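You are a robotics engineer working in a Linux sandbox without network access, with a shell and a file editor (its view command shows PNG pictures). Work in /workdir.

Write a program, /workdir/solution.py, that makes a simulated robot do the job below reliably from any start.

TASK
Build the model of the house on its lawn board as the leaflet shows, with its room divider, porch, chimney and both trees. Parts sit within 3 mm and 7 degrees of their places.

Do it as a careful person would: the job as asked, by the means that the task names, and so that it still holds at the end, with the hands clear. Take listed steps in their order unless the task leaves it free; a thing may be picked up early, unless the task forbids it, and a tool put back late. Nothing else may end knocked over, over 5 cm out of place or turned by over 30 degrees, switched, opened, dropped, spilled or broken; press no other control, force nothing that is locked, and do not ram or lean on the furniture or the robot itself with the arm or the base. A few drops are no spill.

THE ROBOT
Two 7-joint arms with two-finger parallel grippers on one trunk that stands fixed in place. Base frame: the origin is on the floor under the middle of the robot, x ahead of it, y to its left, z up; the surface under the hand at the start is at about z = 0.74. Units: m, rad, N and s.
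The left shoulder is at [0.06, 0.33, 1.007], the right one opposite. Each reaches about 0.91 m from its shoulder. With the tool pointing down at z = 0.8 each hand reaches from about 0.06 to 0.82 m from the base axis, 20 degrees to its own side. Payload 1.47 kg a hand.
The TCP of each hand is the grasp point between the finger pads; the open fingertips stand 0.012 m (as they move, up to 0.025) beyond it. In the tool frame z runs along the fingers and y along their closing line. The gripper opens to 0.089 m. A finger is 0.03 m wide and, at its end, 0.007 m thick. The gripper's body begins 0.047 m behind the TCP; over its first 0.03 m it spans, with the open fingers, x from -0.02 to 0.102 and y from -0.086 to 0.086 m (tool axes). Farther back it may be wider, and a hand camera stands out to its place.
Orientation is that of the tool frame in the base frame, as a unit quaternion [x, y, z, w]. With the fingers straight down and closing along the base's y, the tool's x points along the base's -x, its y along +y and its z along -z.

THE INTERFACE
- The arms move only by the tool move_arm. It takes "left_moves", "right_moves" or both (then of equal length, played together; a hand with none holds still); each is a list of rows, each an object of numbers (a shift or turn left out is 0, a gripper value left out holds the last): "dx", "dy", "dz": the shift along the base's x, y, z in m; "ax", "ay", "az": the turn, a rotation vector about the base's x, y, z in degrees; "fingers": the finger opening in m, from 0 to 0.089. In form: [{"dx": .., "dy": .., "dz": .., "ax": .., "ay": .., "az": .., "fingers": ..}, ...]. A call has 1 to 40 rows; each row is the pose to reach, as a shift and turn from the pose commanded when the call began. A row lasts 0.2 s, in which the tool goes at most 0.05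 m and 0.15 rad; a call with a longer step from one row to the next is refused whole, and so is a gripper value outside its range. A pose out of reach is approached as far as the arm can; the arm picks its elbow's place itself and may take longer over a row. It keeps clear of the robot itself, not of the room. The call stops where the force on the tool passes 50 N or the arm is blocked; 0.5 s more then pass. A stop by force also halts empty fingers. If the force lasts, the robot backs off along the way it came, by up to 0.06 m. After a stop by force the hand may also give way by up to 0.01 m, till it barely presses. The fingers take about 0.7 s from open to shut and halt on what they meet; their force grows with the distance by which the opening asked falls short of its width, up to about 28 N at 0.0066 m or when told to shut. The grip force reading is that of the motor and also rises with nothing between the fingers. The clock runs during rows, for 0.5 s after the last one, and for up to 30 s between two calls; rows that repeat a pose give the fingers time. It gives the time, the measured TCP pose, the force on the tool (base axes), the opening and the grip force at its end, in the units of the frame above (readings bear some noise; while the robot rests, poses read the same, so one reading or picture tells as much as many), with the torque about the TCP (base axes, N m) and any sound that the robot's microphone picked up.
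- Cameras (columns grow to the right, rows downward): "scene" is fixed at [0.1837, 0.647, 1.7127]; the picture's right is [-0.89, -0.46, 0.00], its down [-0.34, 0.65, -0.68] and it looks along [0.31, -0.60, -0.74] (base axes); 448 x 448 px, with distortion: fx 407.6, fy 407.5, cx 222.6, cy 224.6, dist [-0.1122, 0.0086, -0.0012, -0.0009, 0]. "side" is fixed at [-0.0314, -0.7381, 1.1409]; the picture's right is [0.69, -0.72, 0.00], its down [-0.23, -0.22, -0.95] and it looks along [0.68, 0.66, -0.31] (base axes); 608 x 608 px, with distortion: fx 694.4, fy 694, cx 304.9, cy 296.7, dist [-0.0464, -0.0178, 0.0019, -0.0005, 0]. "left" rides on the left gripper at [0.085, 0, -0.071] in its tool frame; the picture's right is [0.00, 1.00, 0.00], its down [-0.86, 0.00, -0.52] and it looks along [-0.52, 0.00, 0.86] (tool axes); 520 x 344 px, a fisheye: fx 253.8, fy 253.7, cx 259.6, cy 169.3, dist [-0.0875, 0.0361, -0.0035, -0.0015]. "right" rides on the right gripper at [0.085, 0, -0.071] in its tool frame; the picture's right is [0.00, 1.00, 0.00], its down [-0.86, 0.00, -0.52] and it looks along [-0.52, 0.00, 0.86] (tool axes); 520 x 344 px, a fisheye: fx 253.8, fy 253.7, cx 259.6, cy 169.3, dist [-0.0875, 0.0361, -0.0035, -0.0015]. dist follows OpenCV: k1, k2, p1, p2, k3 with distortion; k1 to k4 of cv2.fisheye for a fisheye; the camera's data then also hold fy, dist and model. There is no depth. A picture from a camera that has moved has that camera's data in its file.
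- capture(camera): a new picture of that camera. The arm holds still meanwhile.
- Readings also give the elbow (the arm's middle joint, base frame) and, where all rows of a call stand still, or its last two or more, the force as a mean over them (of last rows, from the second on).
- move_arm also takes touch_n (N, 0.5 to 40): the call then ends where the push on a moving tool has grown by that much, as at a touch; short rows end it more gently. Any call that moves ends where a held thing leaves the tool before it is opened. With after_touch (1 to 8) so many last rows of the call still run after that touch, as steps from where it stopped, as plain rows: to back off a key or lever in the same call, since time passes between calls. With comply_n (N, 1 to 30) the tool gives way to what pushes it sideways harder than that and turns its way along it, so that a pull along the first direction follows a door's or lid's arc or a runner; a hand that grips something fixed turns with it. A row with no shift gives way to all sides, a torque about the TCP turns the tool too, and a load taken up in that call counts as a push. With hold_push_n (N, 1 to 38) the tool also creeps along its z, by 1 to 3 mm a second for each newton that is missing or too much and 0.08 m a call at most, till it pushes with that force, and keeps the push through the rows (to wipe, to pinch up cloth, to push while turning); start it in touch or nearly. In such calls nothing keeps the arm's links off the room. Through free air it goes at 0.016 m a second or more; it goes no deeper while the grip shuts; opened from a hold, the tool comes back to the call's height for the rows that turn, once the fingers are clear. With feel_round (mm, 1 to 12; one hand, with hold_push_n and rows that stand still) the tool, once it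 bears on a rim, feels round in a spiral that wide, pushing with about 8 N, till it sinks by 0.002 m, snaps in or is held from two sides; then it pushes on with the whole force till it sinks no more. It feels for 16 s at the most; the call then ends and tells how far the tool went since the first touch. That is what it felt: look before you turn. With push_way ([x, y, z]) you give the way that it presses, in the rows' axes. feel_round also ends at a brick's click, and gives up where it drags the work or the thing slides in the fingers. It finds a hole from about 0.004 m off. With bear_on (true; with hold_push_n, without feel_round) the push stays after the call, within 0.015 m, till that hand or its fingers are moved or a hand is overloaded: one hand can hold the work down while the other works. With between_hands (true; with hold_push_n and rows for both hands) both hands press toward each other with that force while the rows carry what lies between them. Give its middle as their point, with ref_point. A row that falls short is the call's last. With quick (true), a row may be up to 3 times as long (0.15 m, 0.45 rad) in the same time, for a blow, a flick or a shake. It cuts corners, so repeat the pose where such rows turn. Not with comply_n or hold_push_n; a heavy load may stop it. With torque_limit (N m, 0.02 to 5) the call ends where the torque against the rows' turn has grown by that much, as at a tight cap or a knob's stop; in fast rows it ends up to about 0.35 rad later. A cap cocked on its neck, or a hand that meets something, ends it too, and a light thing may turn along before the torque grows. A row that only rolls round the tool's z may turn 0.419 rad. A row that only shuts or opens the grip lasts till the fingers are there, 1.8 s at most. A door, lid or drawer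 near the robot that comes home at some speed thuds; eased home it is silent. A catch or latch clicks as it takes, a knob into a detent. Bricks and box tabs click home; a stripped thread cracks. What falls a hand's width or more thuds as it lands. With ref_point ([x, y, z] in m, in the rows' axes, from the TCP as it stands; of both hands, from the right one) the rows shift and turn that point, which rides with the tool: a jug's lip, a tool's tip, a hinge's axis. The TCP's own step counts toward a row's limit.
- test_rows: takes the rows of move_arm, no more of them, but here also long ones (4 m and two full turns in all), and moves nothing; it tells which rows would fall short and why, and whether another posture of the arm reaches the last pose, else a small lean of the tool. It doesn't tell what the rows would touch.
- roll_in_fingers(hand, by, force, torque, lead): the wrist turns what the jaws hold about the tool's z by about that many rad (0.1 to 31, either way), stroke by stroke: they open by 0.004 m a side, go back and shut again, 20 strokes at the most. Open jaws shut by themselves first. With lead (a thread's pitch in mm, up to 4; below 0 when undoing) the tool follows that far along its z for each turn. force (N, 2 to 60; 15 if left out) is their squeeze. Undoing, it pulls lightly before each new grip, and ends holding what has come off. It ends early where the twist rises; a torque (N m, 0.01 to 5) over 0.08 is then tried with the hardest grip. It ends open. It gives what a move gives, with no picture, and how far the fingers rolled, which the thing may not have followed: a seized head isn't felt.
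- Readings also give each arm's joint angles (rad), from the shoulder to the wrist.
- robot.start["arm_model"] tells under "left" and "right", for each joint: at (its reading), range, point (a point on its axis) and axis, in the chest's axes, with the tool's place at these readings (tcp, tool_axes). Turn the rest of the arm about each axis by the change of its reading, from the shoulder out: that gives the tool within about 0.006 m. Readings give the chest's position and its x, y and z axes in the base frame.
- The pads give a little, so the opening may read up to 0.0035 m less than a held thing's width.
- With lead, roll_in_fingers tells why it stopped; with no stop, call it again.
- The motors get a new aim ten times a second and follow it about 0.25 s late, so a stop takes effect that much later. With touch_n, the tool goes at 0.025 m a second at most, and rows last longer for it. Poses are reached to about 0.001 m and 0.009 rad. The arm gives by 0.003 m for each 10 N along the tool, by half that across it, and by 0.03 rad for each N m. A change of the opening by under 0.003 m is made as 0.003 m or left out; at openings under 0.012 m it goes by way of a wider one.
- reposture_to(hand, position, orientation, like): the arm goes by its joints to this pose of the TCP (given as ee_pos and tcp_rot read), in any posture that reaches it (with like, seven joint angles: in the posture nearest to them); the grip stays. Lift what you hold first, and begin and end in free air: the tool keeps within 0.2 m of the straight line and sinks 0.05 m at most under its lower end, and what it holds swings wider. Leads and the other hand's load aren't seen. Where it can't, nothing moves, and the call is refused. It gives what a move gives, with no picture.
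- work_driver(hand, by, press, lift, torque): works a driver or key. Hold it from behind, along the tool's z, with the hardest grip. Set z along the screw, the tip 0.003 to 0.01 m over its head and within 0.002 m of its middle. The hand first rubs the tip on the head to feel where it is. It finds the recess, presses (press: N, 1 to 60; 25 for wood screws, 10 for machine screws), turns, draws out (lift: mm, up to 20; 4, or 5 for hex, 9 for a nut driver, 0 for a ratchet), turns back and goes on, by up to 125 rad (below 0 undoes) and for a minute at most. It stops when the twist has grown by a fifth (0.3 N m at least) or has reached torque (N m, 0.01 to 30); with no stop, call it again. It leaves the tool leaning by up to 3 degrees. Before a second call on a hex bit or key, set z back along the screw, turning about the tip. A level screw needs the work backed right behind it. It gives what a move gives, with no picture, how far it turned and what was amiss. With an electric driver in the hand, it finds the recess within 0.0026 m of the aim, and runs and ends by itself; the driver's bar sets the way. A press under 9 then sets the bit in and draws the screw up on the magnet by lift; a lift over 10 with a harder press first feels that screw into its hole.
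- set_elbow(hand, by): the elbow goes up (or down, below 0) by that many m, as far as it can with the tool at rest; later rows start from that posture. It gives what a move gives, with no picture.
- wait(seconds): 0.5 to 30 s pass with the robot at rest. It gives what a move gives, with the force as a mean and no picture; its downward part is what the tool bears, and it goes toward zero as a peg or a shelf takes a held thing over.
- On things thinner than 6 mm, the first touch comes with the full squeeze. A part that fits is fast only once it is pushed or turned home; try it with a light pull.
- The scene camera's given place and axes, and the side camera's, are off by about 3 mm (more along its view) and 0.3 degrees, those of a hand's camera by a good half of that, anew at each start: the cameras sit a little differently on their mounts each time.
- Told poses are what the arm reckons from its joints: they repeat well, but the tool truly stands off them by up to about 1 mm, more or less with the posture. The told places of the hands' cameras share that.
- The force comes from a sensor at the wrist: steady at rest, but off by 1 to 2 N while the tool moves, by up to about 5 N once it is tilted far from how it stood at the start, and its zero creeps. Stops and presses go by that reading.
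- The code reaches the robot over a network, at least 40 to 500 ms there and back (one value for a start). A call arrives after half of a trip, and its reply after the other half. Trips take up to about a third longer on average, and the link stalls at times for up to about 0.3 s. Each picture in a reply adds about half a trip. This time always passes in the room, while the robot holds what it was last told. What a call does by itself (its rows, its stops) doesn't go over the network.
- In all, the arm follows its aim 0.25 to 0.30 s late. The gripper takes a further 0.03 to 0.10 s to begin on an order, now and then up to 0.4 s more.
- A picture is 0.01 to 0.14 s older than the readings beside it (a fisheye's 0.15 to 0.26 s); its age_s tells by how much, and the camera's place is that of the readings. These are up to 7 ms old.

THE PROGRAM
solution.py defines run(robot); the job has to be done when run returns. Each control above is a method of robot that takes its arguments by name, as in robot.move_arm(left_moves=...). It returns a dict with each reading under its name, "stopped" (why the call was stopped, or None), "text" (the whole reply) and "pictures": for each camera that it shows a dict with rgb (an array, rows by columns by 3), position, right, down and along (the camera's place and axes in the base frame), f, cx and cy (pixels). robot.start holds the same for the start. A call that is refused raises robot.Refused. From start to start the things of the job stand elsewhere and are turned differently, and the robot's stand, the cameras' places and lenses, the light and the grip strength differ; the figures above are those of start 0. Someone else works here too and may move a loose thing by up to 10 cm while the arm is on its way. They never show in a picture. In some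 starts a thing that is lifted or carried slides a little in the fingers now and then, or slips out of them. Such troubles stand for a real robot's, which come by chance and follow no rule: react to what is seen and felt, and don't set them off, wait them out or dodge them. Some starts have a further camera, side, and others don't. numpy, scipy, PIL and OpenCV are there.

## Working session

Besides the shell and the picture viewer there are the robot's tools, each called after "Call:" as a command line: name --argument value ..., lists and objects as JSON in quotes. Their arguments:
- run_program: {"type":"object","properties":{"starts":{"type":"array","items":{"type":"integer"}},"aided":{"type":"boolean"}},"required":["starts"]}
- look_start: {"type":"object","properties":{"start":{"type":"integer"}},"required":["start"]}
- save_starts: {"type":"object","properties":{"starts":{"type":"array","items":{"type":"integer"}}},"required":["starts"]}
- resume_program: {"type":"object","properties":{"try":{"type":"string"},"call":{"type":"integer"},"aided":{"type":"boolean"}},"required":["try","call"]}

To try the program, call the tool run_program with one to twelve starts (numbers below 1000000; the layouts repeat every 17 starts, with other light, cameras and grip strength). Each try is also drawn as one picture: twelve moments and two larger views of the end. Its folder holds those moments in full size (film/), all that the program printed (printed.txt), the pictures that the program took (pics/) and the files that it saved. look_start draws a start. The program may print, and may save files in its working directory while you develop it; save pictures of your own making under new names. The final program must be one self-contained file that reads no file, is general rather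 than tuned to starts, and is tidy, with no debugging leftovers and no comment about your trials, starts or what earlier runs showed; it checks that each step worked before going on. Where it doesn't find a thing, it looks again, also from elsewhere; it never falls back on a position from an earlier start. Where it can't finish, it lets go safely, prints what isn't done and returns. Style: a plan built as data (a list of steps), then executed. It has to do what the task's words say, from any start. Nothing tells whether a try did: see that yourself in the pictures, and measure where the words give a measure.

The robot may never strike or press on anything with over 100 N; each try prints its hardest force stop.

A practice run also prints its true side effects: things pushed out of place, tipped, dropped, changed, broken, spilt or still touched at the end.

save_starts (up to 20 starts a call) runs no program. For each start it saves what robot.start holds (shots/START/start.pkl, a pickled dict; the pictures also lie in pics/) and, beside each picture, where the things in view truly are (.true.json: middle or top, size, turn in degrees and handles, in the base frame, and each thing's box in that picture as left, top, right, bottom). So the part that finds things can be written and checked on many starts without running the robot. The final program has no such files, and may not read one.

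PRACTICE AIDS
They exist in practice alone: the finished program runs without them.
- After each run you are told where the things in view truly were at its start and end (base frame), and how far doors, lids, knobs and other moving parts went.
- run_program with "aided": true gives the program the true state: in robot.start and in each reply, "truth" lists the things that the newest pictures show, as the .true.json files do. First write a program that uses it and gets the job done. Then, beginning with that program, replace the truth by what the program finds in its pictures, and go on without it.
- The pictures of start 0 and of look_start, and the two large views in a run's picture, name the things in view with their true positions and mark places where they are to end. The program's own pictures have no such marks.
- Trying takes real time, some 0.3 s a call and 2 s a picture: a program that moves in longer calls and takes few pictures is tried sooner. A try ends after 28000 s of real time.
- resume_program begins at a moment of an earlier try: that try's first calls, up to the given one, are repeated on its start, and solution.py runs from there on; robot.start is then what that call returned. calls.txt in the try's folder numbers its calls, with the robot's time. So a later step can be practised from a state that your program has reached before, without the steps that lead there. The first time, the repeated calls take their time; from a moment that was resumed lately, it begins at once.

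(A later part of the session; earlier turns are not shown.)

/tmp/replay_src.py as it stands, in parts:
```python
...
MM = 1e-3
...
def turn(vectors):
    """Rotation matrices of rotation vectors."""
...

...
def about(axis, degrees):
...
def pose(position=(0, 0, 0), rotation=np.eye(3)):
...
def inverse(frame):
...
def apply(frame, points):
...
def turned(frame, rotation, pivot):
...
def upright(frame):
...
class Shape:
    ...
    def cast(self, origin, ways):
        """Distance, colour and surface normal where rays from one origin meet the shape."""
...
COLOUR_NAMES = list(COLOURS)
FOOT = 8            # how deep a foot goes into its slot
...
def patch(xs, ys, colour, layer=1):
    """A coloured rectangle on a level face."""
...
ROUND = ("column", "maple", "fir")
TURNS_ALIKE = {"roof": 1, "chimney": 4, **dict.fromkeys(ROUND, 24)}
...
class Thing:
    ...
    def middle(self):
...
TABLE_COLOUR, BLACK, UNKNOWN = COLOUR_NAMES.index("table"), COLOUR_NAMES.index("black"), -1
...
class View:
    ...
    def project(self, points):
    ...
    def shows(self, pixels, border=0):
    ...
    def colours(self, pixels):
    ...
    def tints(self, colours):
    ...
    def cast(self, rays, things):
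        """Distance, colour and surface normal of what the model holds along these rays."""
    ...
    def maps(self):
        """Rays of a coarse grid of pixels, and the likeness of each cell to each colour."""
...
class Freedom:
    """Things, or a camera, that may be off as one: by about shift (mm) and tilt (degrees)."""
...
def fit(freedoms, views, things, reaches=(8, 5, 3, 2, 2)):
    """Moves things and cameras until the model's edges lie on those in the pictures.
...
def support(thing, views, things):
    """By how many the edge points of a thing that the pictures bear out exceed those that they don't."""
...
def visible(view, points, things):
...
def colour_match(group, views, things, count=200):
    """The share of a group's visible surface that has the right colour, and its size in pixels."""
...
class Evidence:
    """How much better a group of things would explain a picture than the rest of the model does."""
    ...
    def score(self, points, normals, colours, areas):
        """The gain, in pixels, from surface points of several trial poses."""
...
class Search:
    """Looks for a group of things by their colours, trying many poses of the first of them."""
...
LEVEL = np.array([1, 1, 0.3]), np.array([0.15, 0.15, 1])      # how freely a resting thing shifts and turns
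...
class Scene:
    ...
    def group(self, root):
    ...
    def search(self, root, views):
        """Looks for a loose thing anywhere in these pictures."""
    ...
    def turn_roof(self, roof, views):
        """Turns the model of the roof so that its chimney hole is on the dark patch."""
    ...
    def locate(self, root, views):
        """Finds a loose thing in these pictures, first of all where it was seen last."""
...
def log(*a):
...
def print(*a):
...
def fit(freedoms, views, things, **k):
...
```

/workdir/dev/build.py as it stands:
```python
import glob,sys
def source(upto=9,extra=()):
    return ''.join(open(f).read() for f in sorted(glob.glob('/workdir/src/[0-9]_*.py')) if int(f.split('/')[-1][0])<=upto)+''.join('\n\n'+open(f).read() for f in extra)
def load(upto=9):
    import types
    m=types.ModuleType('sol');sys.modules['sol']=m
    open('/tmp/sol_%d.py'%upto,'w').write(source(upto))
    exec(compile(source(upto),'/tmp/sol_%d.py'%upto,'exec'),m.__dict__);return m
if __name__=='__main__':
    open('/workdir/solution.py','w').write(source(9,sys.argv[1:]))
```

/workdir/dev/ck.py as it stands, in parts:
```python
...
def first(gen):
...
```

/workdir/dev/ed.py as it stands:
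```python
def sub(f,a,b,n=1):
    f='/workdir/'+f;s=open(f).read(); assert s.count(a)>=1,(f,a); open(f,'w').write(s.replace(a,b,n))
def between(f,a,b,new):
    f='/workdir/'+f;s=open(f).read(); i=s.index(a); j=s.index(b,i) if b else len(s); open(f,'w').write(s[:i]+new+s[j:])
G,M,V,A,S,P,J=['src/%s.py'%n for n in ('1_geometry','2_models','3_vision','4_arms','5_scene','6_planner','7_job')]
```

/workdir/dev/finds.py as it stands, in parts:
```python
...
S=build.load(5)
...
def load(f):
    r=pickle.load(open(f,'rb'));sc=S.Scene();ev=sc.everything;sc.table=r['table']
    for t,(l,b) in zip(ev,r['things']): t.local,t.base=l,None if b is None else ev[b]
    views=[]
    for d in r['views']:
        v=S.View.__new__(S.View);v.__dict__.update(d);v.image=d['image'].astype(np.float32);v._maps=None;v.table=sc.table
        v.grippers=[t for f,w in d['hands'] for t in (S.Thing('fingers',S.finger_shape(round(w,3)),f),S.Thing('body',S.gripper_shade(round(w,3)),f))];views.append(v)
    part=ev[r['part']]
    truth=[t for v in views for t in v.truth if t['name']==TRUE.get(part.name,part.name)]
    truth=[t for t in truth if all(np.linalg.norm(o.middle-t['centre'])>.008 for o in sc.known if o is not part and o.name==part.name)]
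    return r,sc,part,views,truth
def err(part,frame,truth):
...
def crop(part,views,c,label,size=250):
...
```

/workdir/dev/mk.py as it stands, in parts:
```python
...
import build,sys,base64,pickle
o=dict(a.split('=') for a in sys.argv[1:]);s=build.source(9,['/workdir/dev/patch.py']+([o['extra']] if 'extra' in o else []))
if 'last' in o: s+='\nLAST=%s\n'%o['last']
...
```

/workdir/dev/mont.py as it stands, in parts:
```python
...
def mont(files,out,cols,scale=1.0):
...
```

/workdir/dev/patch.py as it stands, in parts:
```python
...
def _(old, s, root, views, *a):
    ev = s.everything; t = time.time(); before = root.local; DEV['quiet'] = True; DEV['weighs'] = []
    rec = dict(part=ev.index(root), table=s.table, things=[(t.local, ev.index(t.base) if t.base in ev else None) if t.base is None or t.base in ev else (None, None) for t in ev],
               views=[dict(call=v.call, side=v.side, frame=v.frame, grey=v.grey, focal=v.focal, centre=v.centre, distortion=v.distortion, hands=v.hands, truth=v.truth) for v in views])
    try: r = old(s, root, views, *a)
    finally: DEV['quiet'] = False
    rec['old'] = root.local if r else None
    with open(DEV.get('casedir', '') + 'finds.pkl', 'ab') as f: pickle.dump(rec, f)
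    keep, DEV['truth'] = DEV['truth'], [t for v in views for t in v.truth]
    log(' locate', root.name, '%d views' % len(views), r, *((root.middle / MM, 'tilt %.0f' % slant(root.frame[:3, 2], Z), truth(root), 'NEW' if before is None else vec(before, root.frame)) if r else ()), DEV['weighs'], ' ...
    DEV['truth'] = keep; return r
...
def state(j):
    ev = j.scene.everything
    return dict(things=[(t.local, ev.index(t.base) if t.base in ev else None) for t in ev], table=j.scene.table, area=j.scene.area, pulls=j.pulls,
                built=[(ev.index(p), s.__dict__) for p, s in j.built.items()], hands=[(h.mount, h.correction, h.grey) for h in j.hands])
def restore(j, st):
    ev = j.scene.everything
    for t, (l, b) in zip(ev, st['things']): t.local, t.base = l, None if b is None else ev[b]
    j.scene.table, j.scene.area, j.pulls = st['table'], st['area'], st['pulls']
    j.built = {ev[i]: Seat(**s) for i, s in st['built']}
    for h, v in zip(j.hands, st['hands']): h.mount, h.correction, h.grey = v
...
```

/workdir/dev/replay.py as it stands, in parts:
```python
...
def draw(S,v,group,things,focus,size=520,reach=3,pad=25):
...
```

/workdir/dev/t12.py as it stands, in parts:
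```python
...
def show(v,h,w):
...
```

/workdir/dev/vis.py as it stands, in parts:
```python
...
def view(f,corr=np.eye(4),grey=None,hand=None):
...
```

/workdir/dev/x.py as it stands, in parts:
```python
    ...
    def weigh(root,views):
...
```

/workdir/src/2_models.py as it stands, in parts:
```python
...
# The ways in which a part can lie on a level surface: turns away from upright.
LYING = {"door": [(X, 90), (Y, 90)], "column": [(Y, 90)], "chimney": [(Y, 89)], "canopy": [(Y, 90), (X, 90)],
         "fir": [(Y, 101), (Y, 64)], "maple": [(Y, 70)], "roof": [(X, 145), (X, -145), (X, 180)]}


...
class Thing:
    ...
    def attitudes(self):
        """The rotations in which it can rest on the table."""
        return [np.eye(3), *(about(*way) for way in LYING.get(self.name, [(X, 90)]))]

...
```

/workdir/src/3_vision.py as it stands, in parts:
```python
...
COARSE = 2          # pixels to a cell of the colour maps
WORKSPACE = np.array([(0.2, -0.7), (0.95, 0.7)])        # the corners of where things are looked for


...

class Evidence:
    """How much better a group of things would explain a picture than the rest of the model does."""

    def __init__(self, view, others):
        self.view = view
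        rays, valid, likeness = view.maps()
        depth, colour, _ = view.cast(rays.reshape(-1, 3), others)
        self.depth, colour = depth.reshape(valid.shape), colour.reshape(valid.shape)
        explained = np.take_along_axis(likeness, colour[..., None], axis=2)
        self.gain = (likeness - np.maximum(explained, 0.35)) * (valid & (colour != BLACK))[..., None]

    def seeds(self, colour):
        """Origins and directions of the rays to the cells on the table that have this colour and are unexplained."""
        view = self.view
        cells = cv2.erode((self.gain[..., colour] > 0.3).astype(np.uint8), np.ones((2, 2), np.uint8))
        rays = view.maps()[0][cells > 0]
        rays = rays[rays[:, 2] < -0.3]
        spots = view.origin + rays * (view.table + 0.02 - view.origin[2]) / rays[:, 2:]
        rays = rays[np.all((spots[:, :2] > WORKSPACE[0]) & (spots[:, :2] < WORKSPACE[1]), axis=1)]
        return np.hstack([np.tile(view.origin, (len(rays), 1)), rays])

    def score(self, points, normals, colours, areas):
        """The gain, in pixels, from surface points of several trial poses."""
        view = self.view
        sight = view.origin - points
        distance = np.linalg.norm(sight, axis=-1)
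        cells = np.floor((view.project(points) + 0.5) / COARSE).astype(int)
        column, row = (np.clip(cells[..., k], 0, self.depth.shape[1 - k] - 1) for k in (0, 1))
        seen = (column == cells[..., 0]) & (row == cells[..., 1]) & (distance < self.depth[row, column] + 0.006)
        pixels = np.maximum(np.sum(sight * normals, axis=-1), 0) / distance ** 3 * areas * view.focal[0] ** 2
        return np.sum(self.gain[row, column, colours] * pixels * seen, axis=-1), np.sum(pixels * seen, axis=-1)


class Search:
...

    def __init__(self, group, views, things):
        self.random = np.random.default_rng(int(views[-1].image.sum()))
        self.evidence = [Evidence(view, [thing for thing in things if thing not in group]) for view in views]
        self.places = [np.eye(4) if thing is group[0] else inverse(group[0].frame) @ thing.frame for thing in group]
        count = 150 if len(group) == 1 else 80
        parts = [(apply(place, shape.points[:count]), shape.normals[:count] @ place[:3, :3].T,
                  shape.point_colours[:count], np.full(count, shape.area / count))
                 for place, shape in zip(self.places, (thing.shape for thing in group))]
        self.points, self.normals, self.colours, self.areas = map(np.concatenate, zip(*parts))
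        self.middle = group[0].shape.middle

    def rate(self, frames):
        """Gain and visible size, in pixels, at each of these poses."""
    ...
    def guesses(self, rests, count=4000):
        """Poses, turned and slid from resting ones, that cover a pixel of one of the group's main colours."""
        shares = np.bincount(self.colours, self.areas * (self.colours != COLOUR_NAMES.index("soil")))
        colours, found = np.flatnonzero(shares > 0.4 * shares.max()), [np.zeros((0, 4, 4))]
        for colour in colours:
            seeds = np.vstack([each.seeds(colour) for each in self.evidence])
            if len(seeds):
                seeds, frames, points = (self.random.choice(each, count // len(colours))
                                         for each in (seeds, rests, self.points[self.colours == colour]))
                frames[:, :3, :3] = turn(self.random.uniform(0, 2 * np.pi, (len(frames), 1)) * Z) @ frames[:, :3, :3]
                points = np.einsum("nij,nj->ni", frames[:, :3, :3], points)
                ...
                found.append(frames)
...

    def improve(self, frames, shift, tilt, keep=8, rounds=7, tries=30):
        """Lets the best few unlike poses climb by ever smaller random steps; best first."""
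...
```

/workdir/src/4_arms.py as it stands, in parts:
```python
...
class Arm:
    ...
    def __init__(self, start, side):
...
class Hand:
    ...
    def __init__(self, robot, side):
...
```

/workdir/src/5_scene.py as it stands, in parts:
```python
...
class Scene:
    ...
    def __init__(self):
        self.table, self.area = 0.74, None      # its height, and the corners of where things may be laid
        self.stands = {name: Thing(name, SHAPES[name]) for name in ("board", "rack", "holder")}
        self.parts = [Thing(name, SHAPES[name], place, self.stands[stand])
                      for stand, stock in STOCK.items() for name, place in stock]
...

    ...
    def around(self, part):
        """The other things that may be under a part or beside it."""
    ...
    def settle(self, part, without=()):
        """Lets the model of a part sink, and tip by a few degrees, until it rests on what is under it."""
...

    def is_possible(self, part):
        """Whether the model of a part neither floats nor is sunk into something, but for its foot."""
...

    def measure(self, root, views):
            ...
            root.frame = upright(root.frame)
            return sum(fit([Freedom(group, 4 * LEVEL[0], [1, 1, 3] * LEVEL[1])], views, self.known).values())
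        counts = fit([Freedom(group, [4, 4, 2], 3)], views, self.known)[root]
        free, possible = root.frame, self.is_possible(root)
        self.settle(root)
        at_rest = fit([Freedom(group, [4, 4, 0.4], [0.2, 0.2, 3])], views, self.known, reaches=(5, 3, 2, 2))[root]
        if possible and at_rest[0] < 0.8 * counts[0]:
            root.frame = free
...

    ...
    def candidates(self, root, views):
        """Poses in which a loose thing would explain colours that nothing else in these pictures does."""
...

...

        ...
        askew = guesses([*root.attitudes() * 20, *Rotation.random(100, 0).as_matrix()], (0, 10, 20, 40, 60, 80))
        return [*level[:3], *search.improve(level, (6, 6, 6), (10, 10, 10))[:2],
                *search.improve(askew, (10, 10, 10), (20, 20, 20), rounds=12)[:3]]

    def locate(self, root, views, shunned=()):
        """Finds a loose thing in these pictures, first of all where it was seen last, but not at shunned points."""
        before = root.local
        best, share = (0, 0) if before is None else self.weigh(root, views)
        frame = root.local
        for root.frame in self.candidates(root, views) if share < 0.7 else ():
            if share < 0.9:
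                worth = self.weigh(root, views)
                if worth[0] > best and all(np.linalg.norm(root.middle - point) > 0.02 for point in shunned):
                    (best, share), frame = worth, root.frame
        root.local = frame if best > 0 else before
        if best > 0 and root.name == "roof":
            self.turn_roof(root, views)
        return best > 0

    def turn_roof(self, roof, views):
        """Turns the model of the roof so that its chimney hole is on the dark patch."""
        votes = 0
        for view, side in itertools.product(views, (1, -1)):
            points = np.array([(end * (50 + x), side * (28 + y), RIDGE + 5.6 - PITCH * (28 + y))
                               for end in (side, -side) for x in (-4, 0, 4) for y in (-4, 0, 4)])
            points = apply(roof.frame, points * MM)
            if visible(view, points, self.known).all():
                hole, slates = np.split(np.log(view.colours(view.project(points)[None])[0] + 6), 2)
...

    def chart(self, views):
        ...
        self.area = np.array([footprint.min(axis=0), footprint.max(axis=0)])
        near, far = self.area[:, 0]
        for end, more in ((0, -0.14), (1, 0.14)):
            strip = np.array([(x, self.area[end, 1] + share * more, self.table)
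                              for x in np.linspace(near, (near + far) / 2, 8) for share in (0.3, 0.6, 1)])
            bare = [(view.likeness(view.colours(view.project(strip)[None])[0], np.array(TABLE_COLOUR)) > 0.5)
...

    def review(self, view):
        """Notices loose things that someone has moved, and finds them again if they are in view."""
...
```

View /workdir/view/a.png

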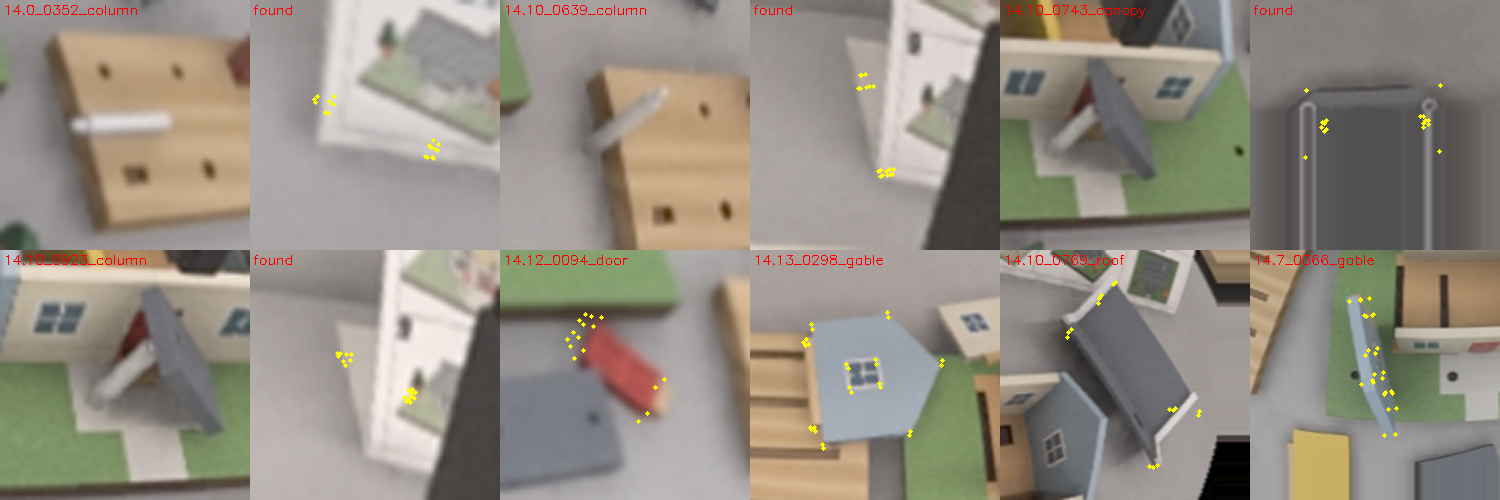

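```bash
cd /workdir/dev; export OMP_NUM_THREADS=1 OPENBLAS_NUM_THREADS=1; python3 - <<'E'
from ed import *
sub(V,"WORKSPACE = np.array([(0.2, -0.7), (0.95, 0.7)])        # the corners of where things are looked for\n","")
sub(V,"    def seeds(self, colour):","    def seeds(self, colour, bounds):")
sub(V,"to the cells on the table that have","to the cells within some bounds that have")
sub(V,"WORKSPACE[0]","bounds[0]");sub(V,"WORKSPACE[1]","bounds[1]")
sub(V,"    def __init__(self, group, views, things):\n        self.random =","    def __init__(self, group, views, things, bounds):\n        self.bounds, self.random = bounds,")
sub(V,"each.seeds(colour)","each.seeds(colour, self.bounds)")
between(V,"    def improve(self, frames",None,'''    def best(self, frames, count):
        """The few of these poses that gain most, within the bounds and unlike each other; best first."""
        middles = (frames[:, :3, :3] @ self.middle + frames[:, :3, 3])[:, :2]
        frames, chosen = frames[np.all((middles > self.bounds[0]) & (middles < self.bounds[1]), axis=1)], []
        for frame in frames[np.argsort(-self.rate(frames)[0])[:1000]] if len(frames) else ():
            if len(chosen) < count and all(self.differ(frame, other) for other in chosen):
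                chosen.append(frame)
        return np.reshape(chosen, (-1, 4, 4))

    def differ(self, first, second):
        """Whether two poses are unlike, whichever way the thing is turned round its own axis."""
        return np.abs(apply(first, self.axis) - apply(second, self.axis)).max() > 0.012 \\
            or not self.is_round and abs(first[:3, 0] @ second[:3, 0]) < 0.92

    def improve(self, frames, shift, tilt, keep=12, rounds=7, tries=30):
        """Lets the best few poses climb by ever smaller random steps; best first."""
        best = self.best(frames, keep)
        for size in np.geomspace(1, 0.12, rounds) if len(best) else ():
            steps = self.random.normal(size=(len(best) * tries, 6)) * np.r_[np.array(shift) * MM, np.radians(tilt)] * size
            steps[::tries] = 0
            trials = np.repeat(best, tries, axis=0)
            middles = trials[:, :3, :3] @ self.middle + trials[:, :3, 3] + steps[:, :3]
            trials[:, :3, :3] = turn(steps[:, 3:]) @ trials[:, :3, :3]
            trials[:, :3, 3] = middles - trials[:, :3, :3] @ self.middle
            gains = self.rate(trials)[0].reshape(len(best), tries)
            best = trials.reshape(len(best), tries, 4, 4)[np.arange(len(best)), gains.argmax(axis=1)]
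        return self.best(best, keep)
''')
sub(V,"        self.middle = group[0].shape.middle\n","        self.middle, self.is_round = group[0].shape.middle, TURNS_ALIKE.get(group[0].name, 2) > 2\n        self.axis = np.outer((0, 2), self.middle)\n")
sub(M,"LYING = {","LYING = {\"gable\": [(X, 90), (Y, 90), (Y, 147)], ")
sub(M,'"canopy": [(Y, 90), (X, 90)],\n         ','\n         "canopy": [(Y, 90), (X, 90)], ')
sub(M,', "roof": [(X, 145)',',\n         "roof": [(X, 145)')
sub(M,"(Y, 89)], \n","(Y, 89)],\n")
sub(M,"LYING.get(self.name, [(X, 90)])","LYING.get(self.name, [(X, 90), (Y, 90), (X, 180)])")
sub(M,'"door": [(X, 90), (Y, 90)], ','')
sub(S,"where things may be laid\n","where things may be laid\n        self.bounds = np.array([(0.2, -0.7), (0.95, 0.7)])      # and of where they are looked for\n")
sub(S,"views, self.known)\n\n        def guesses","views, self.known, self.bounds)\n\n        def guesses")
sub(S,"""        return [*level[:3], *search.improve(level, (6, 6, 6), (10, 10, 10))[:2],""","""        return [*level[:6], *search.improve(level, (6, 6, 6), (10, 10, 10))[:2],""")
between(S,"    def locate(self","    def turn_roof",'''    def locate(self, root, views, shunned=()):
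        """Finds a loose thing in these pictures, first of all where it was seen last, but not at shunned points."""
        before, results = root.local, [(0, 0, root.local)]

        def consider(frames, shunned=()):
            for root.frame in frames:
                worth = self.weigh(root, views)
                if worth[0] > 0 and all(np.linalg.norm(root.middle - point) > 0.02 for point in shunned):
                    results.append((*worth, root.frame))
            return max(results, key=lambda result: result[0])

        worth, share, frame = consider([] if before is None else [before])
        if share < (0.6 if root.name in self.stands else 0.78):
            worth, share, frame = consider(self.candidates(root, views), shunned)
            if worth and root.name not in self.stands:
                worth, share, frame = consider([frame @ turned(np.eye(4), about(axis, 180), root.shape.centre)
                                                for axis in (X, Y)], shunned)
        root.local = frame
        if worth and root.name == "roof":
            self.turn_roof(root, views)
        return worth > 0

''')
sub(S,"before, results = root.local, [(0, 0, root.local)]","results = [(0, 0, root.local)]")
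sub(S,"consider([] if before is None else [before])","consider([] if root.local is None else [root.local])")
sub(S,"        near, far = self.area[:, 0]\n","""        near, far = self.area[:, 0]
        self.bounds = self.area + [(-0.05, -0.25), (0, 0.25)]
        self.bounds[1, 0] = max(far, self.stands["board"].middle[0] + 0.18)
""")
sub(S,"if possible and at_rest[0] < 0.8 * counts[0]:","if at_rest[0] < 0.87 * counts[0] and (possible or counts[0] > 0.85 * counts[1]):")
sub('dev/patch.py',"table=s.table, things=[(t.local, ev.index(t.base) if t.base in ev else None) if","table=s.table, bounds=s.bounds, things=[(t.local, ev.index(t.base) if t.base in ev else None) if")
sub('dev/patch.py',"area=j.scene.area,","area=j.scene.area, bounds=j.scene.bounds,")
sub('dev/patch.py',"    j.built = {ev","    j.scene.bounds = st.get('bounds', j.scene.bounds)\n    j.built = {ev")
sub('dev/finds.py',"    views=[]\n","""    if 'bounds' in r: sc.bounds=r['bounds']
    else:
        st=pickle.load(open('/workdir/runs/014_start%s/step1.pkl'%os.path.basename(f).split('_')[0].split('.')[1],'rb'))['state'];sc.bounds=st['area']+[(-.05,-.11),(0,.11)];sc.bounds[1,0]=max(st['area'][1,0],st['things'][0][0][0,3]+.18)
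    views=[]
""")
E
tail -c 300 ../src/3_vision.py | cat -A | tail -2; head -3 ../src/4_arms.py; rm -f /tmp/bad_*; (timeout 560 python3 finds.py 0/2 '*' > /tmp/a.txt 2>&1 & timeout 560 python3 finds.py 1/2 '*' > /tmp/b.txt 2>&1; wait); cat /tmp/a.txt /tmp/b.txt | grep -v "^ok" | sort | cut -c1-110
```

```text
            best = trials.reshape(len(best), tries, 4, 4)[np.arange(len(best)), gains.argmax(axis=1)]$
        return self.best(best, keep)$


# ---------------------------------------------------------------------------- the arms
118 median [2.1, 0.6, 2.0, 0.1] time 1.1 max 5.5
118 median [2.2, 0.7, 2.2, 0.1] time 1.1 max 9.0
BAD  14.0_0352_column_search 4 old [391.   1.] new [385.   0.] tilt 90
BAD  14.0_0354_column_locate 1 old None new [104.  90.] tilt 90
BAD  14.0_0363_column_search 4 old [444.   4.] new [451.   0.] tilt 90
BAD  14.0_0366_canopy_locate 1 old [2. 2.] new [2. 8.] tilt 0
BAD  14.10_0532_gable_locate 1 old [2. 0.] new [7. 0.] tilt 0
BAD  14.10_0639_column_search 4 old [488.  91.] new [316.  90.] tilt 0
BAD  14.10_0692_canopy_locate 1 old [32.  0.] new [32.  1.] tilt 1
BAD  14.10_0743_canopy_search 4 old [28. 40.] new [18. 41.] tilt 49
BAD  14.10_0769_roof_search 4 old [15. 50.] new [ 58. 180.] tilt 180
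BAD  14.10_0923_column_search 4 old [240.  79.] new [169.  71.] tilt 19
BAD  14.10_0928_column_locate 1 old None new None tilt 19
BAD  14.10_0938_column_search 4 old [237.  62.] new [182.  71.] tilt 19
BAD  14.10_0940_column_locate 1 old None new [16. 19.] tilt 19
BAD  14.10_0949_column_search 4 old None new [169.  72.] tilt 19
BAD  14.10_0969_column_search 4 old [237.  71.] new [28.  1.] tilt 19
BAD  14.10_0971_canopy_locate 1 old None new [32.  3.] tilt 50
BAD  14.10_0980_column_search 4 old None new [175.  71.] tilt 19
BAD  14.12_0119_door_locate 1 old [7. 1.] new [7. 0.] tilt 90
BAD  14.12_0121_door_locate 1 old [6. 2.] new [6. 0.] tilt 90
BAD  14.12_0126_door_locate 1 old [8. 2.] new [8. 0.] tilt 90
BAD  14.12_0128_door_locate 1 old [9. 0.] new [9. 0.] tilt 90
BAD  14.12_0139_door_locate 1 old [8. 3.] new [8. 3.] tilt 90
BAD  14.12_0517_chimney_locate 1 old [12.  0.] new [12.  0.] tilt 0
BAD  14.13_0180_window_locate 1 old [40. 42.] new [62. 41.] tilt 47
BAD  14.13_0183_window_locate 1 old [62. 44.] new [8. 4.] tilt 47
BAD  14.13_0185_window_locate 1 old [50. 45.] new [23. 37.] tilt 47
BAD  14.13_0187_window_locate 1 old [91. 44.] new [93. 47.] tilt 47
BAD  14.13_0190_window_locate 1 old [44. 46.] new [45. 47.] tilt 47
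BAD  14.13_0194_window_locate 1 old [231.  47.] new None tilt 47
BAD  14.13_0215_window_locate 1 old [88. 20.] new [6. 2.] tilt 47
BAD  14.13_0217_window_locate 1 old None new None tilt 47
BAD  14.13_0298_gable_search 4 old [0. 1.] new [5. 6.] tilt 89
BAD  14.2_0134_door_locate 1 old None new None tilt 90
BAD  14.3_0098_door_search 4 old [3. 2.] new [8. 0.] tilt 90
BAD  14.3_0146_canopy_locate 1 old [4. 1.] new [5. 0.] tilt 0
BAD  14.5_0023_maple_locate 1 old [4. 1.] new [7. 0.] tilt 0
BAD  14.5_0061_divider_locate 1 old None new None tilt 180
BAD  14.5_0072_divider_locate 1 old None new None tilt 180
BAD  14.5_0083_divider_locate 1 old None new None tilt 180
BAD  14.5_0094_divider_locate 1 old None new None tilt 180
BAD  14.5_0190_canopy_locate 1 old [1. 7.] new [1. 7.] tilt 0
BAD  14.7_0368_gable_locate 1 old [ 3. 86.] new [12. 88.] tilt 90
BAD  14.8_0106_door_search 4 old [ 6. 15.] new [ 4. 10.] tilt 75
BAD  14.9_0115_divider_locate 1 old [25. 47.] new [10.  0.] tilt 90
BAD  14.9_0191_door_search 4 old [2. 0.] new [7. 0.] tilt 90
BAD  14.9_0194_divider_locate 1 old [37.  1.] new [38.  1.] tilt 90
BAD  14.9_0252_divider_locate 1 old None new None tilt 90
BAD  14.9_0254_divider_locate 1 old [15.  1.] new [56.  2.] tilt 90
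```

```bash
cd /workdir/dev; export OMP_NUM_THREADS=1 OPENBLAS_NUM_THREADS=1; cat > show.py <<'E'
from finds import *
import replay
ims=[]
for n in sys.argv[1:]:
    r,sc,part,views,truth=load(glob.glob('/workdir/data/finds/%s*.pkl'%n)[0]);w=sc.weigh;W=[]
    def weigh(root,views):
        x=w(root,views);e=err(root,root.frame,truth);W.append('%d/%.2f%s(%.0f,%.0f)'%(*x,'' if sc.is_possible(root) else '!',*e));return x
    sc.weigh=weigh;sc.locate(part,views);print(n,' '.join(W),part.local is not None and part.middle*1e3,{(tuple(np.round(t['centre'],3).tolist()),t['tilt']) for t in truth})
    if part.local is None: ims.append(crop(part,views,np.array(truth[0]['centre']),n,300));continue
    c=part.middle;v=min(views,key=lambda v:np.linalg.norm(c-v.origin)*(1+np.linalg.norm(v.project(c)-v.centre)/200))
    ims.append(replay.draw(S,v,[part],sc.known,part,300,pad=20))
mont(ims,'/workdir/view/a.png',5)
E
python3 show.py 14.0_0352 14.10_0639_col 14.0_0366 14.10_0532 14.12_0121 14.12_0517 14.3_0098 14.5_0023 14.10_0769 14.13_0298_gable
```

```text
14.0_0352 28/0.62(401,0) 23/0.60(423,0) 17/0.58(320,0) 36/0.66(385,0) 14/0.57(379,0) 14/0.57(307,0) 13/0.57(400,0) 19/0.59(396,0) -82/0.07(394,0) -29/0.24(276,2) -18/0.33(307,7) 25/0.63(382,0) -11/0.44(379,0) [406. 163. 744.] {((0.506, -0.209, 0.763), 90)}
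14.10_0639_col 22/0.89(282,91) 22/0.75(298,90) 17/0.84(275,90) 25/0.74(316,90) 20/0.86(287,91) 17/0.84(256,90) 10/0.65(295,101) 10/0.73(272,113) -6/0.47(312,90) 2/0.51(309,109) -13/0.42(300,104) 12/0.62(313,90) 19/0.69(314,90) [696. -42. 743.] {((0.459, -0.249, 0.772), 0)}
14.0_0366 70/0.78(1,0) 122/0.98(0,5) 78/0.81(1,0) -17/0.40(38,69) 70/0.78(1,0) 122/0.98(0,5) 64/0.80(13,43) 7/0.53(5,14) 83/0.82(1,0) 115/0.98(2,8) 125/0.98(2,8) [476.  26. 747.] {((0.476, 0.026, 0.745), 0)}
14.10_0532 232/0.97(7,0) [750. 197. 813.] {((0.752, 0.198, 0.806), 0)}
14.12_0121 90/0.85(6,0) [ 506. -205.  743.] {((0.502, -0.21, 0.744), 90)}
14.12_0517 95/0.97(12,0) [ 634. -219.  818.] {((0.636, -0.224, 0.829), 0)}
14.3_0098 17/0.58(12,3) 0/0.00!(22,0) 52/0.73(8,0) 19/0.64(15,5) 34/0.67(13,4) 0/0.00!(22,0) 67/0.79(8,0) 46/0.88!(3,3) 35/0.67(12,0) 54/0.73(9,0) 57/0.73(9,0) [ 557. -169.  771.] {((0.558, -0.172, 0.764), 90)}
14.5_0023 41/1.00(7,0) [525.  57. 771.] {((0.53, 0.062, 0.772), 0)}
14.10_0769 -20/0.43(16,40) 23/0.57(57,180) -3/0.49(45,40) 28/0.58(27,43) -72/0.26(27,180) -3/0.49(30,40) -17/0.45(16,40) 15/0.55(56,180) -7/0.48(21,40) 32/0.60(58,180) -16/0.46(49,0) -40/0.39(51,0) [ 699. -341.  770.] {((0.68, -0.286, 0.771), 180)}
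14.13_0298_gable 357/0.81(5,7) 361/0.81(5,6) -39/0.46(1,3) -4/0.50(18,7) -161/0.37(4,5) -73/0.38!(5,15) 357/0.81(5,7) 355/0.81(5,7) 345/0.82(6,7) 352/0.82(5,7) 357/0.83(5,6) -57/0.46(20,2) -10/0.49(22,2) [708.  71. 769.] {((0.71, 0.071, 0.764), 89)}
```

View /workdir/view/a.png

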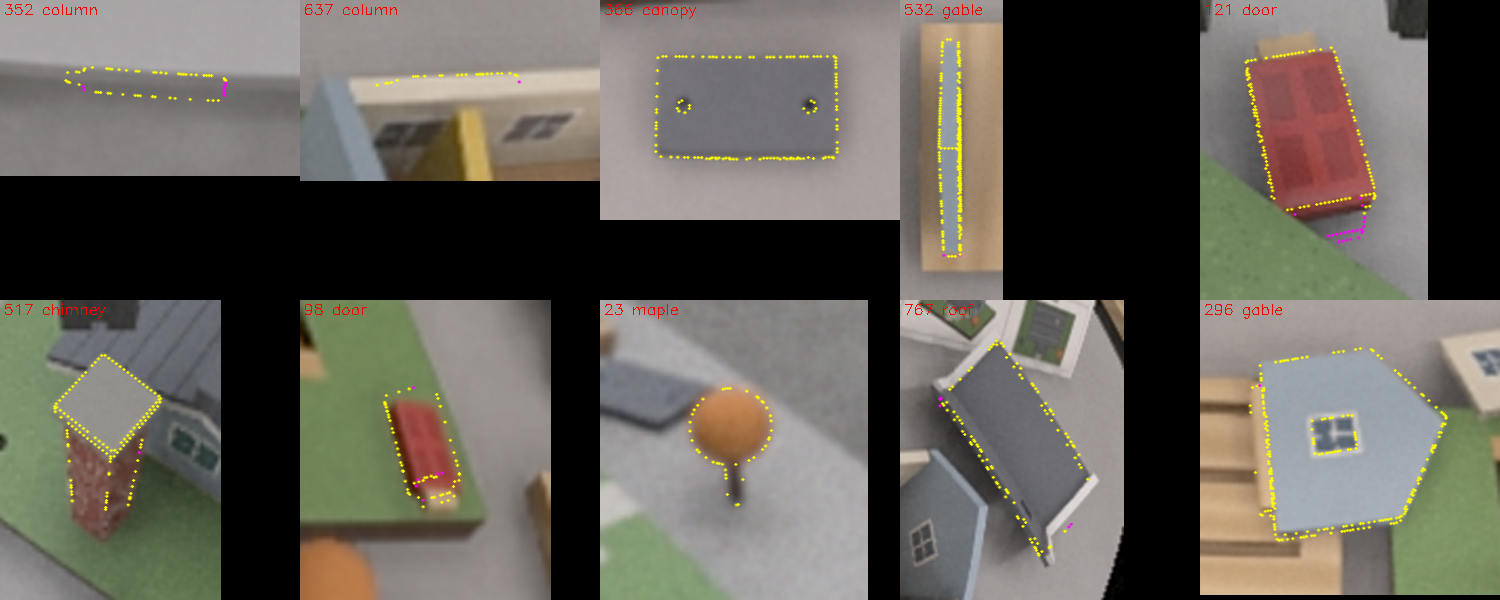

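```bash
cd /workdir/dev; export OMP_NUM_THREADS=1 OPENBLAS_NUM_THREADS=1; cat > x.py <<'E'
from finds import *
np.set_printoptions(precision=2)
ims=[]
for n,att in (('14.0_0352',S.about(S.Y,90)),('14.10_0639_col',np.eye(3)),('14.10_0769',S.about(S.X,180))):
    r,sc,part,views,truth=load(glob.glob('/workdir/data/finds/%s*.pkl'%n)[0]);c=np.array(truth[0]['centre'])
    part.frame=np.eye(4);se=S.Search([part],views,sc.known,sc.bounds)
    F=np.array([S.pose(c-S.about(S.Z,d)@att@part.shape.middle,S.about(S.Z,d)@att) for d in range(0,360,5)])
    F=se.improve(F,(3,3,0),(0,0,3));part.frame=F[0];w=sc.weigh(part,views);print(n,'true gain',se.rate(part.frame[None]).ravel(),w,err(part,part.frame,truth),'colour',S.colour_match([part],views,sc.known))
    for v in views:
        p=S.apply(part.frame,part.shape.points[:300]);k=S.visible(v,p,sc.known)
        if k.sum()>20: print('   ',v.call,k.sum(),np.median(v.tints(v.colours(v.project(p[k])[None])[0]),axis=0))
    ims.append(crop(part,views,c,n))
    C=sc.candidates(part,views);print('  cands',se.rate(np.array(C)).round().tolist())
    print('  seeds',[len(e.seeds(se.colours[0],sc.bounds)) for e in se.evidence])
    if 'col' in part.name:
        e=se.evidence[3];ims.append(cv2.cvtColor((np.clip(e.gain[...,se.colours[0]],0,.65)*390).astype(np.uint8),cv2.COLOR_GRAY2BGR).repeat(2,0).repeat(2,1)[::-1,::-1]);ims.append(e.view.image[::-1,::-1,::-1].astype(np.uint8))
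mont(ims,'/workdir/view/a.png',3)
E
python3 x.py
```

```text
14.0_0352 true gain [128.75 319.84] (np.int64(48), np.float64(0.8333333333333334)) (np.float64(1.9984500403967673), np.float64(0.05820119882957897)) colour (np.float64(0.7925321933011266), np.float64(315.0924034477145))
    350 171 [ 0.03 -0.05  0.13]
    352 166 [ 0.04 -0.04  0.09]
  cands [[147.0, 146.0, 141.0, 132.0, 129.0, 128.0, 189.0, 174.0, 293.0, 236.0, 234.0], [593.0, 598.0, 548.0, 527.0, 527.0, 484.0, 712.0, 673.0, 1198.0, 818.0, 785.0]]
  seeds [3, 3, 30, 84]
14.10_0639_col true gain [ 75.01 318.4 ] (np.int64(35), np.float64(0.926829268292683)) (np.float64(2.3541776504758176), np.float64(0.0040076561484000805)) colour (np.float64(0.8021240731912306), np.float64(167.19716777905114))
    637 44 [ 0.01 -0.01 -0.57]
    639 163 [ 0.02 -0.04 -0.23]
  cands [[100.0, 94.0, 86.0, 86.0, 84.0, 84.0, 114.0, 113.0, 250.0, 215.0, 207.0], [326.0, 365.0, 285.0, 353.0, 307.0, 279.0, 421.0, 375.0, 824.0, 896.0, 839.0]]
  seeds [0, 0, 54, 13]
14.10_0769 true gain [2469.61 6599.12] (np.int64(107), np.float64(0.7609756097560976)) (np.float64(5.148220746590923), np.float64(0.0467624750054938)) colour (np.float64(0.8111765968164696), np.float64(6056.714669228944))
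    767 123 [-0.05  0.07 -0.6 ]
    769 135 [-0.05  0.07 -0.65]
  cands [[5030.0, 4920.0, 4802.0, 4761.0, 4735.0, 5113.0, 5090.0, 5131.0, 5122.0, 5081.0], [9804.0, 9069.0, 8519.0, 9213.0, 9738.0, 9437.0, 9726.0, 8702.0, 9613.0, 8976.0]]
  seeds [0, 0, 717, 429]
```

View /workdir/view/a.png

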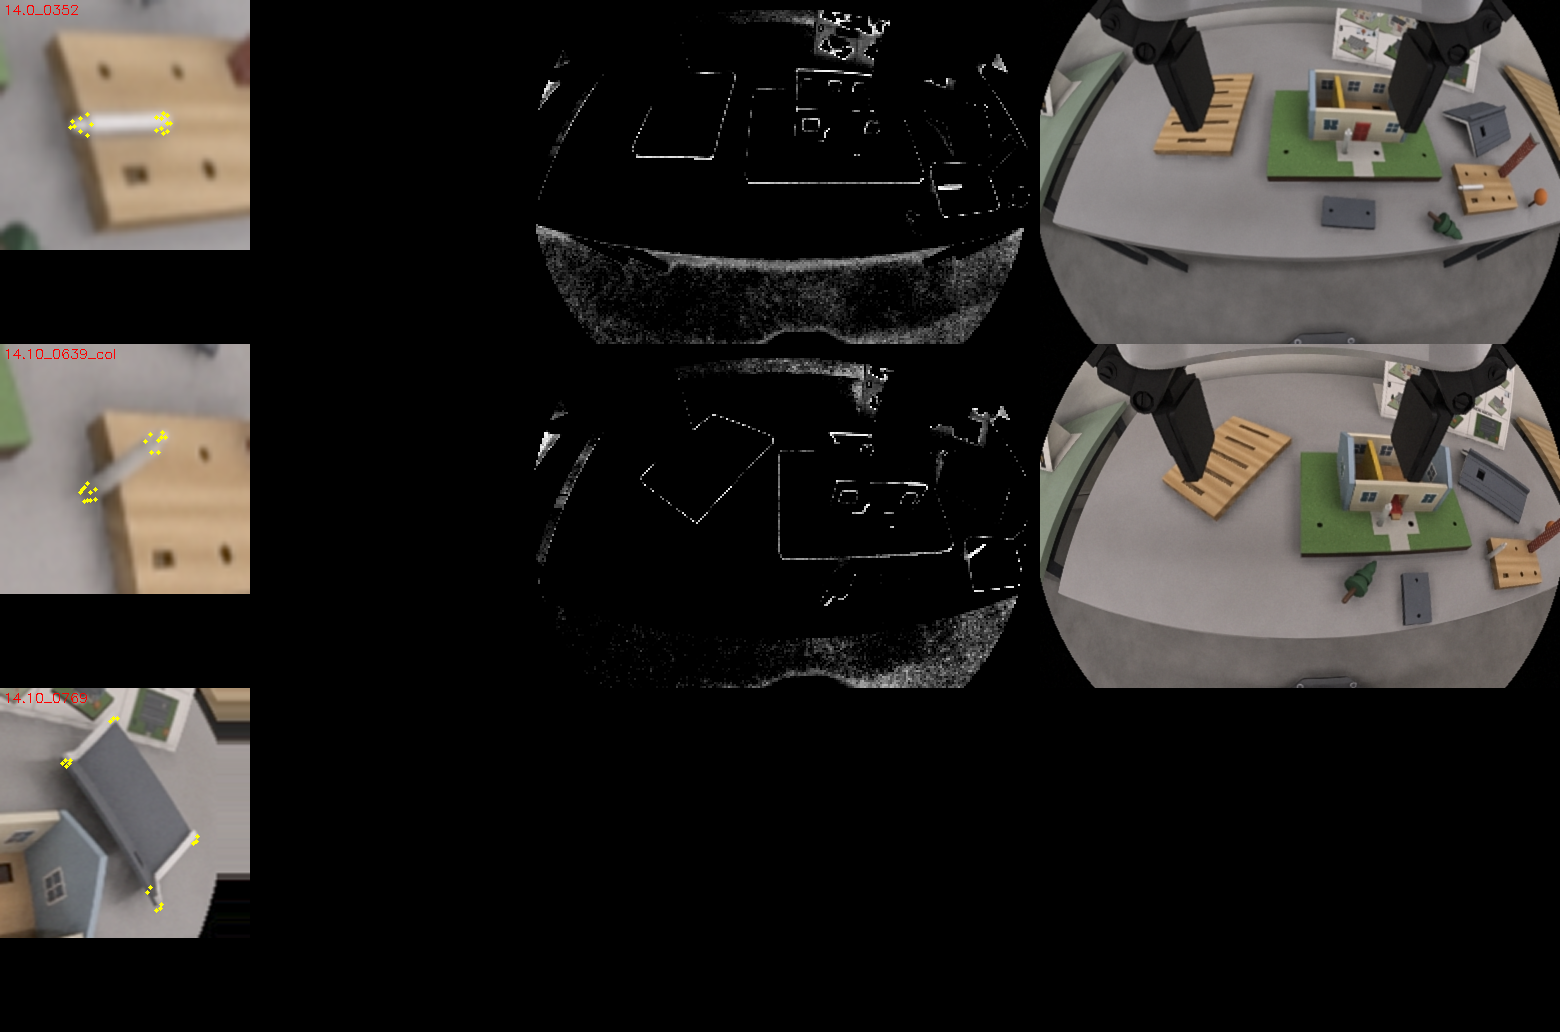

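```bash
cd /workdir/dev; export OMP_NUM_THREADS=1 OPENBLAS_NUM_THREADS=1; python3 - <<'E'
from ed import *
between(V,"class Evidence:","    def score(self",'''class Evidence:
    """How much better a group of things would explain a picture, within some bounds, than the rest of the model."""

    def __init__(self, view, others, bounds):
        self.view = view
        self.rays, valid, likeness = view.maps()
        depth, colour, _ = view.cast(self.rays.reshape(-1, 3), others)
        self.depth, colour = depth.reshape(valid.shape), colour.reshape(valid.shape)
        spots = (view.origin + self.rays * self.depth[..., None])[..., :2]
        self.inside = np.all((spots > bounds[0]) & (spots < bounds[1] + 0.03), axis=-1)
        outline = cv2.morphologyEx(colour.astype(np.int16), cv2.MORPH_GRADIENT, np.ones((3, 3), np.uint8)) > 0
        gain = likeness - np.maximum(np.take_along_axis(likeness, colour[..., None], axis=2), 0.35)
        doubtful = outline | (spots[..., 0] < bounds[0, 0])
        self.gain = np.where(doubtful[..., None], np.minimum(gain, 0), gain) * (valid & (colour != BLACK))[..., None]

    def seeds(self, colour):
        """Origins and directions of the rays to the cells that have this colour and are unexplained."""
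        cells = cv2.erode((self.gain[..., colour] > 0.3).astype(np.uint8), np.ones((2, 2), np.uint8))
        rays = self.rays[(cells > 0) & self.inside]
        return np.hstack([np.tile(self.view.origin, (len(rays), 1)), rays])

''')
sub(V,"each.seeds(colour, self.bounds)","each.seeds(colour)")
sub(V,"[Evidence(view, [thing for thing in things if thing not in group]) for view in views]","[Evidence(view, [thing for thing in things if thing not in group], bounds) for view in views]")
between(S,"        near, far = self.area[:, 0]\n","        for end, more in",'''        near, far = self.area[:, 0]
        self.bounds = np.array([(self.front_edge(views) + 0.006, self.area[0, 1] - 0.25),
                                (max(far, self.stands["board"].middle[0] + 0.18), self.area[1, 1] + 0.25)])
''')
sub(S,"    def review(",'''    def front_edge(self, views):
        """Where the table ends: at the strongest change of brightness on the near side of the things."""
        xs = self.area[0, 0] - np.arange(0, 0.15, 0.003)
        grid = np.array([[(x, y, self.table) for y in np.linspace(-0.3, 0.3, 40)] for x in xs])
        changes = []
        for view in views:
            shown = view.shows(view.project(grid))
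            brightness = np.log(view.colours(view.project(grid)).mean(axis=-1) + 6)
            changes.append(np.sum((brightness[:-2] - brightness[2:]) * (shown[:-2] & shown[2:]), axis=1))
        return xs[1 + np.abs(np.sum(changes, axis=0)).argmax()]

    def review(''')
between(S,"    def is_possible(","    def weigh(",'''    def is_propped(self, part):
        """Whether the model of a part touches two things, so that it may be leaning."""
        points = apply(part.frame, part.shape.cloud)
        gaps = [thing.shape.depth(apply(inverse(thing.frame), points)).min() for thing in self.around(part)]
        return np.sum(np.abs([points[:, 2].min() - self.table, *gaps]) < 4.5 * MM) > 1

    def is_socketed(self, part):
        """Whether the model of a part has its foot in a slot or a hole."""
        foot = apply(part.frame, part.shape.hull[part.shape.hull[:, 2] < MM] * [0.7, 0.3, 0])
        for stand in set(self.around(part)) & set(self.stands.values()):
            points = apply(inverse(stand.frame), foot)
            colours = stand.shape.cast(points + 0.02 * Z, np.tile(-Z, (len(points), 1)))[1]
            if part.frame[2, 2] > 0.9 and -0.012 < points[:, 2].min() < -0.003 and COLOUR_NAMES.index("hole") in colours:
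                return True
        return False

    def measure(self, root, views):
        """Fits a loose thing to the pictures, at rest if they allow it; gives the edge points found and sought."""
        group = self.group(root)
        if root.name in self.stands:
            root.frame = upright(root.frame)
            return sum(fit([Freedom(group, 4 * LEVEL[0], [1, 1, 3] * LEVEL[1])], views, self.known).values())
        counts = fit([Freedom(group, [4, 4, 2], 3)], views, self.known)[root]
        if self.is_socketed(root):
            return counts
        free, needed = root.frame, 0.9 if self.is_propped(root) else 0.7 * (counts[0] > 0.8 * counts[1])
        self.settle(root)
        at_rest = fit([Freedom(group, [4, 4, 0.4], [0.2, 0.2, 3])], views, self.known, reaches=(5, 3, 2, 2))[root]
        if at_rest[0] >= needed * counts[0]:
            return at_rest
        root.frame = free
        return counts

''')
between(S,"            if worth and root.name not in self.stands:","        root.local = frame","""        if worth and root.name not in (*self.stands, *ROUND[1:]) and frame[2, 2] < 0.9 + 0.2 * (len(results) > 2):
            flips = [turned(np.eye(4), about(X, 180), root.shape.middle + rise * MM * Z) for rise in (0, FOOT / 2)]
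            worth, share, frame = consider(frame @ flips, shunned)
""")
sub('dev/finds.py',"sc.bounds=st['area']+[(-.05,-.11),(0,.11)];","sc.bounds=st['area']+[(0,-.11),(0,.11)];sc.bounds[0,0]=st['things'][0][0][0,3]-.214;")
sub('dev/show.py',"'' if sc.is_possible(root) else '!'","'p' if sc.is_propped(root) else ''")
E
cat > feats.py <<'E'
from finds import *
fs=sorted(glob.glob('/workdir/data/finds/*'));k=int(sys.argv[1]);out={}
for f in fs[k::2]:
    r,sc,part,views,truth=load(f)
    if not truth or (part.local is not None and (err(part,part.local,truth)[0]>15 or err(part,part.local,truth)[1]>15)): continue
    m=sc.measure;F=[]
    def measure(root,views):
        c=m(root,views);F.append((*err(root,root.frame,truth),*c,S.support(root,views,sc.known),*S.colour_match([root],views,sc.known)));return c
    sc.measure=measure;ok=sc.locate(part,views);out[os.path.basename(f)[:-4]]=np.array(F),err(part,part.local if ok else None,truth)
pickle.dump(out,open('/tmp/feats%d.pkl'%k,'wb'))
E
(timeout 560 python3 feats.py 0 & timeout 560 python3 feats.py 1; wait); cat > x.py <<'E'
import pickle,numpy as np
D={**pickle.load(open('/tmp/feats0.pkl','rb')),**pickle.load(open('/tmp/feats1.pkl','rb'))}
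good=lambda F:(F[...,0]<5.5)&(F[...,1]<6)
print(len(D),'no good candidate:',[(n,np.round(e).tolist() if e else e) for n,(F,e) in D.items() if not len(F) or not good(F).any()])
for name,sc in dict(now=lambda f,s,u,c,z:2*f-s,strict=lambda f,s,u,c,z:3*f-2*s,stricter=lambda f,s,u,c,z:4*f-3*s,sup=lambda f,s,u,c,z:u,supc=lambda f,s,u,c,z:u*c,nowc=lambda f,s,u,c,z:(2*f-s)*c*c,pw=lambda f,s,u,c,z:f*(f/(s+1))**3*c,pw2=lambda f,s,u,c,z:f*(f/(s+1))**4*c*c,pw3=lambda f,s,u,c,z:np.sqrt(f*z)*(f/(s+1))**3*c*c).items():
    bad=[n[3:] for n,(F,e) in D.items() if len(F) and good(F).any() and not good(F[np.argmax(sc(*F[:,2:].T))])];print(name,len(bad),bad)
print('shares of good',np.percentile([F[0,2]/F[0,3] for F,e in D.values() if len(F) and good(F[0])],[1,5,10,25,50]).round(2))
E
python3 x.py
```

```text
206 no good candidate: [('14.10_0769_roof_search', [58.0, 180.0]), ('14.10_0980_column_search', [259.0, 1.0]), ('14.12_0517_chimney_locate', [24.0, 0.0]), ('14.10_0639_column_search', [279.0, 117.0]), ('14.10_0743_canopy_search', None), ('14.10_0938_column_search', [264.0, 6.0]), ('14.10_0949_column_search', [256.0, 26.0]), ('14.10_0969_column_search', [273.0, 3.0]), ('14.2_0134_door_locate', None), ('14.5_0023_maple_locate', [7.0, 0.0])]
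now 4 ['13_0298_gable_search', '9_0191_door_search', '10_0108_door_search', '12_0094_door_search']
strict 3 ['13_0298_gable_search', '9_0191_door_search', '12_0094_door_search']
stricter 3 ['13_0298_gable_search', '16_0061_fir_locate', '9_0218_roof_locate']
sup 5 ['13_0298_gable_search', '9_0191_door_search', '12_0094_door_search', '14_0061_divider_search', '8_0106_door_search']
supc 3 ['13_0298_gable_search', '14_0061_divider_search', '8_0106_door_search']
nowc 1 ['13_0298_gable_search']
pw 1 ['13_0298_gable_search']
pw2 1 ['13_0298_gable_search']
pw3 1 ['13_0298_gable_search']
shares of good [0.7  0.77 0.83 0.9  0.95]
```

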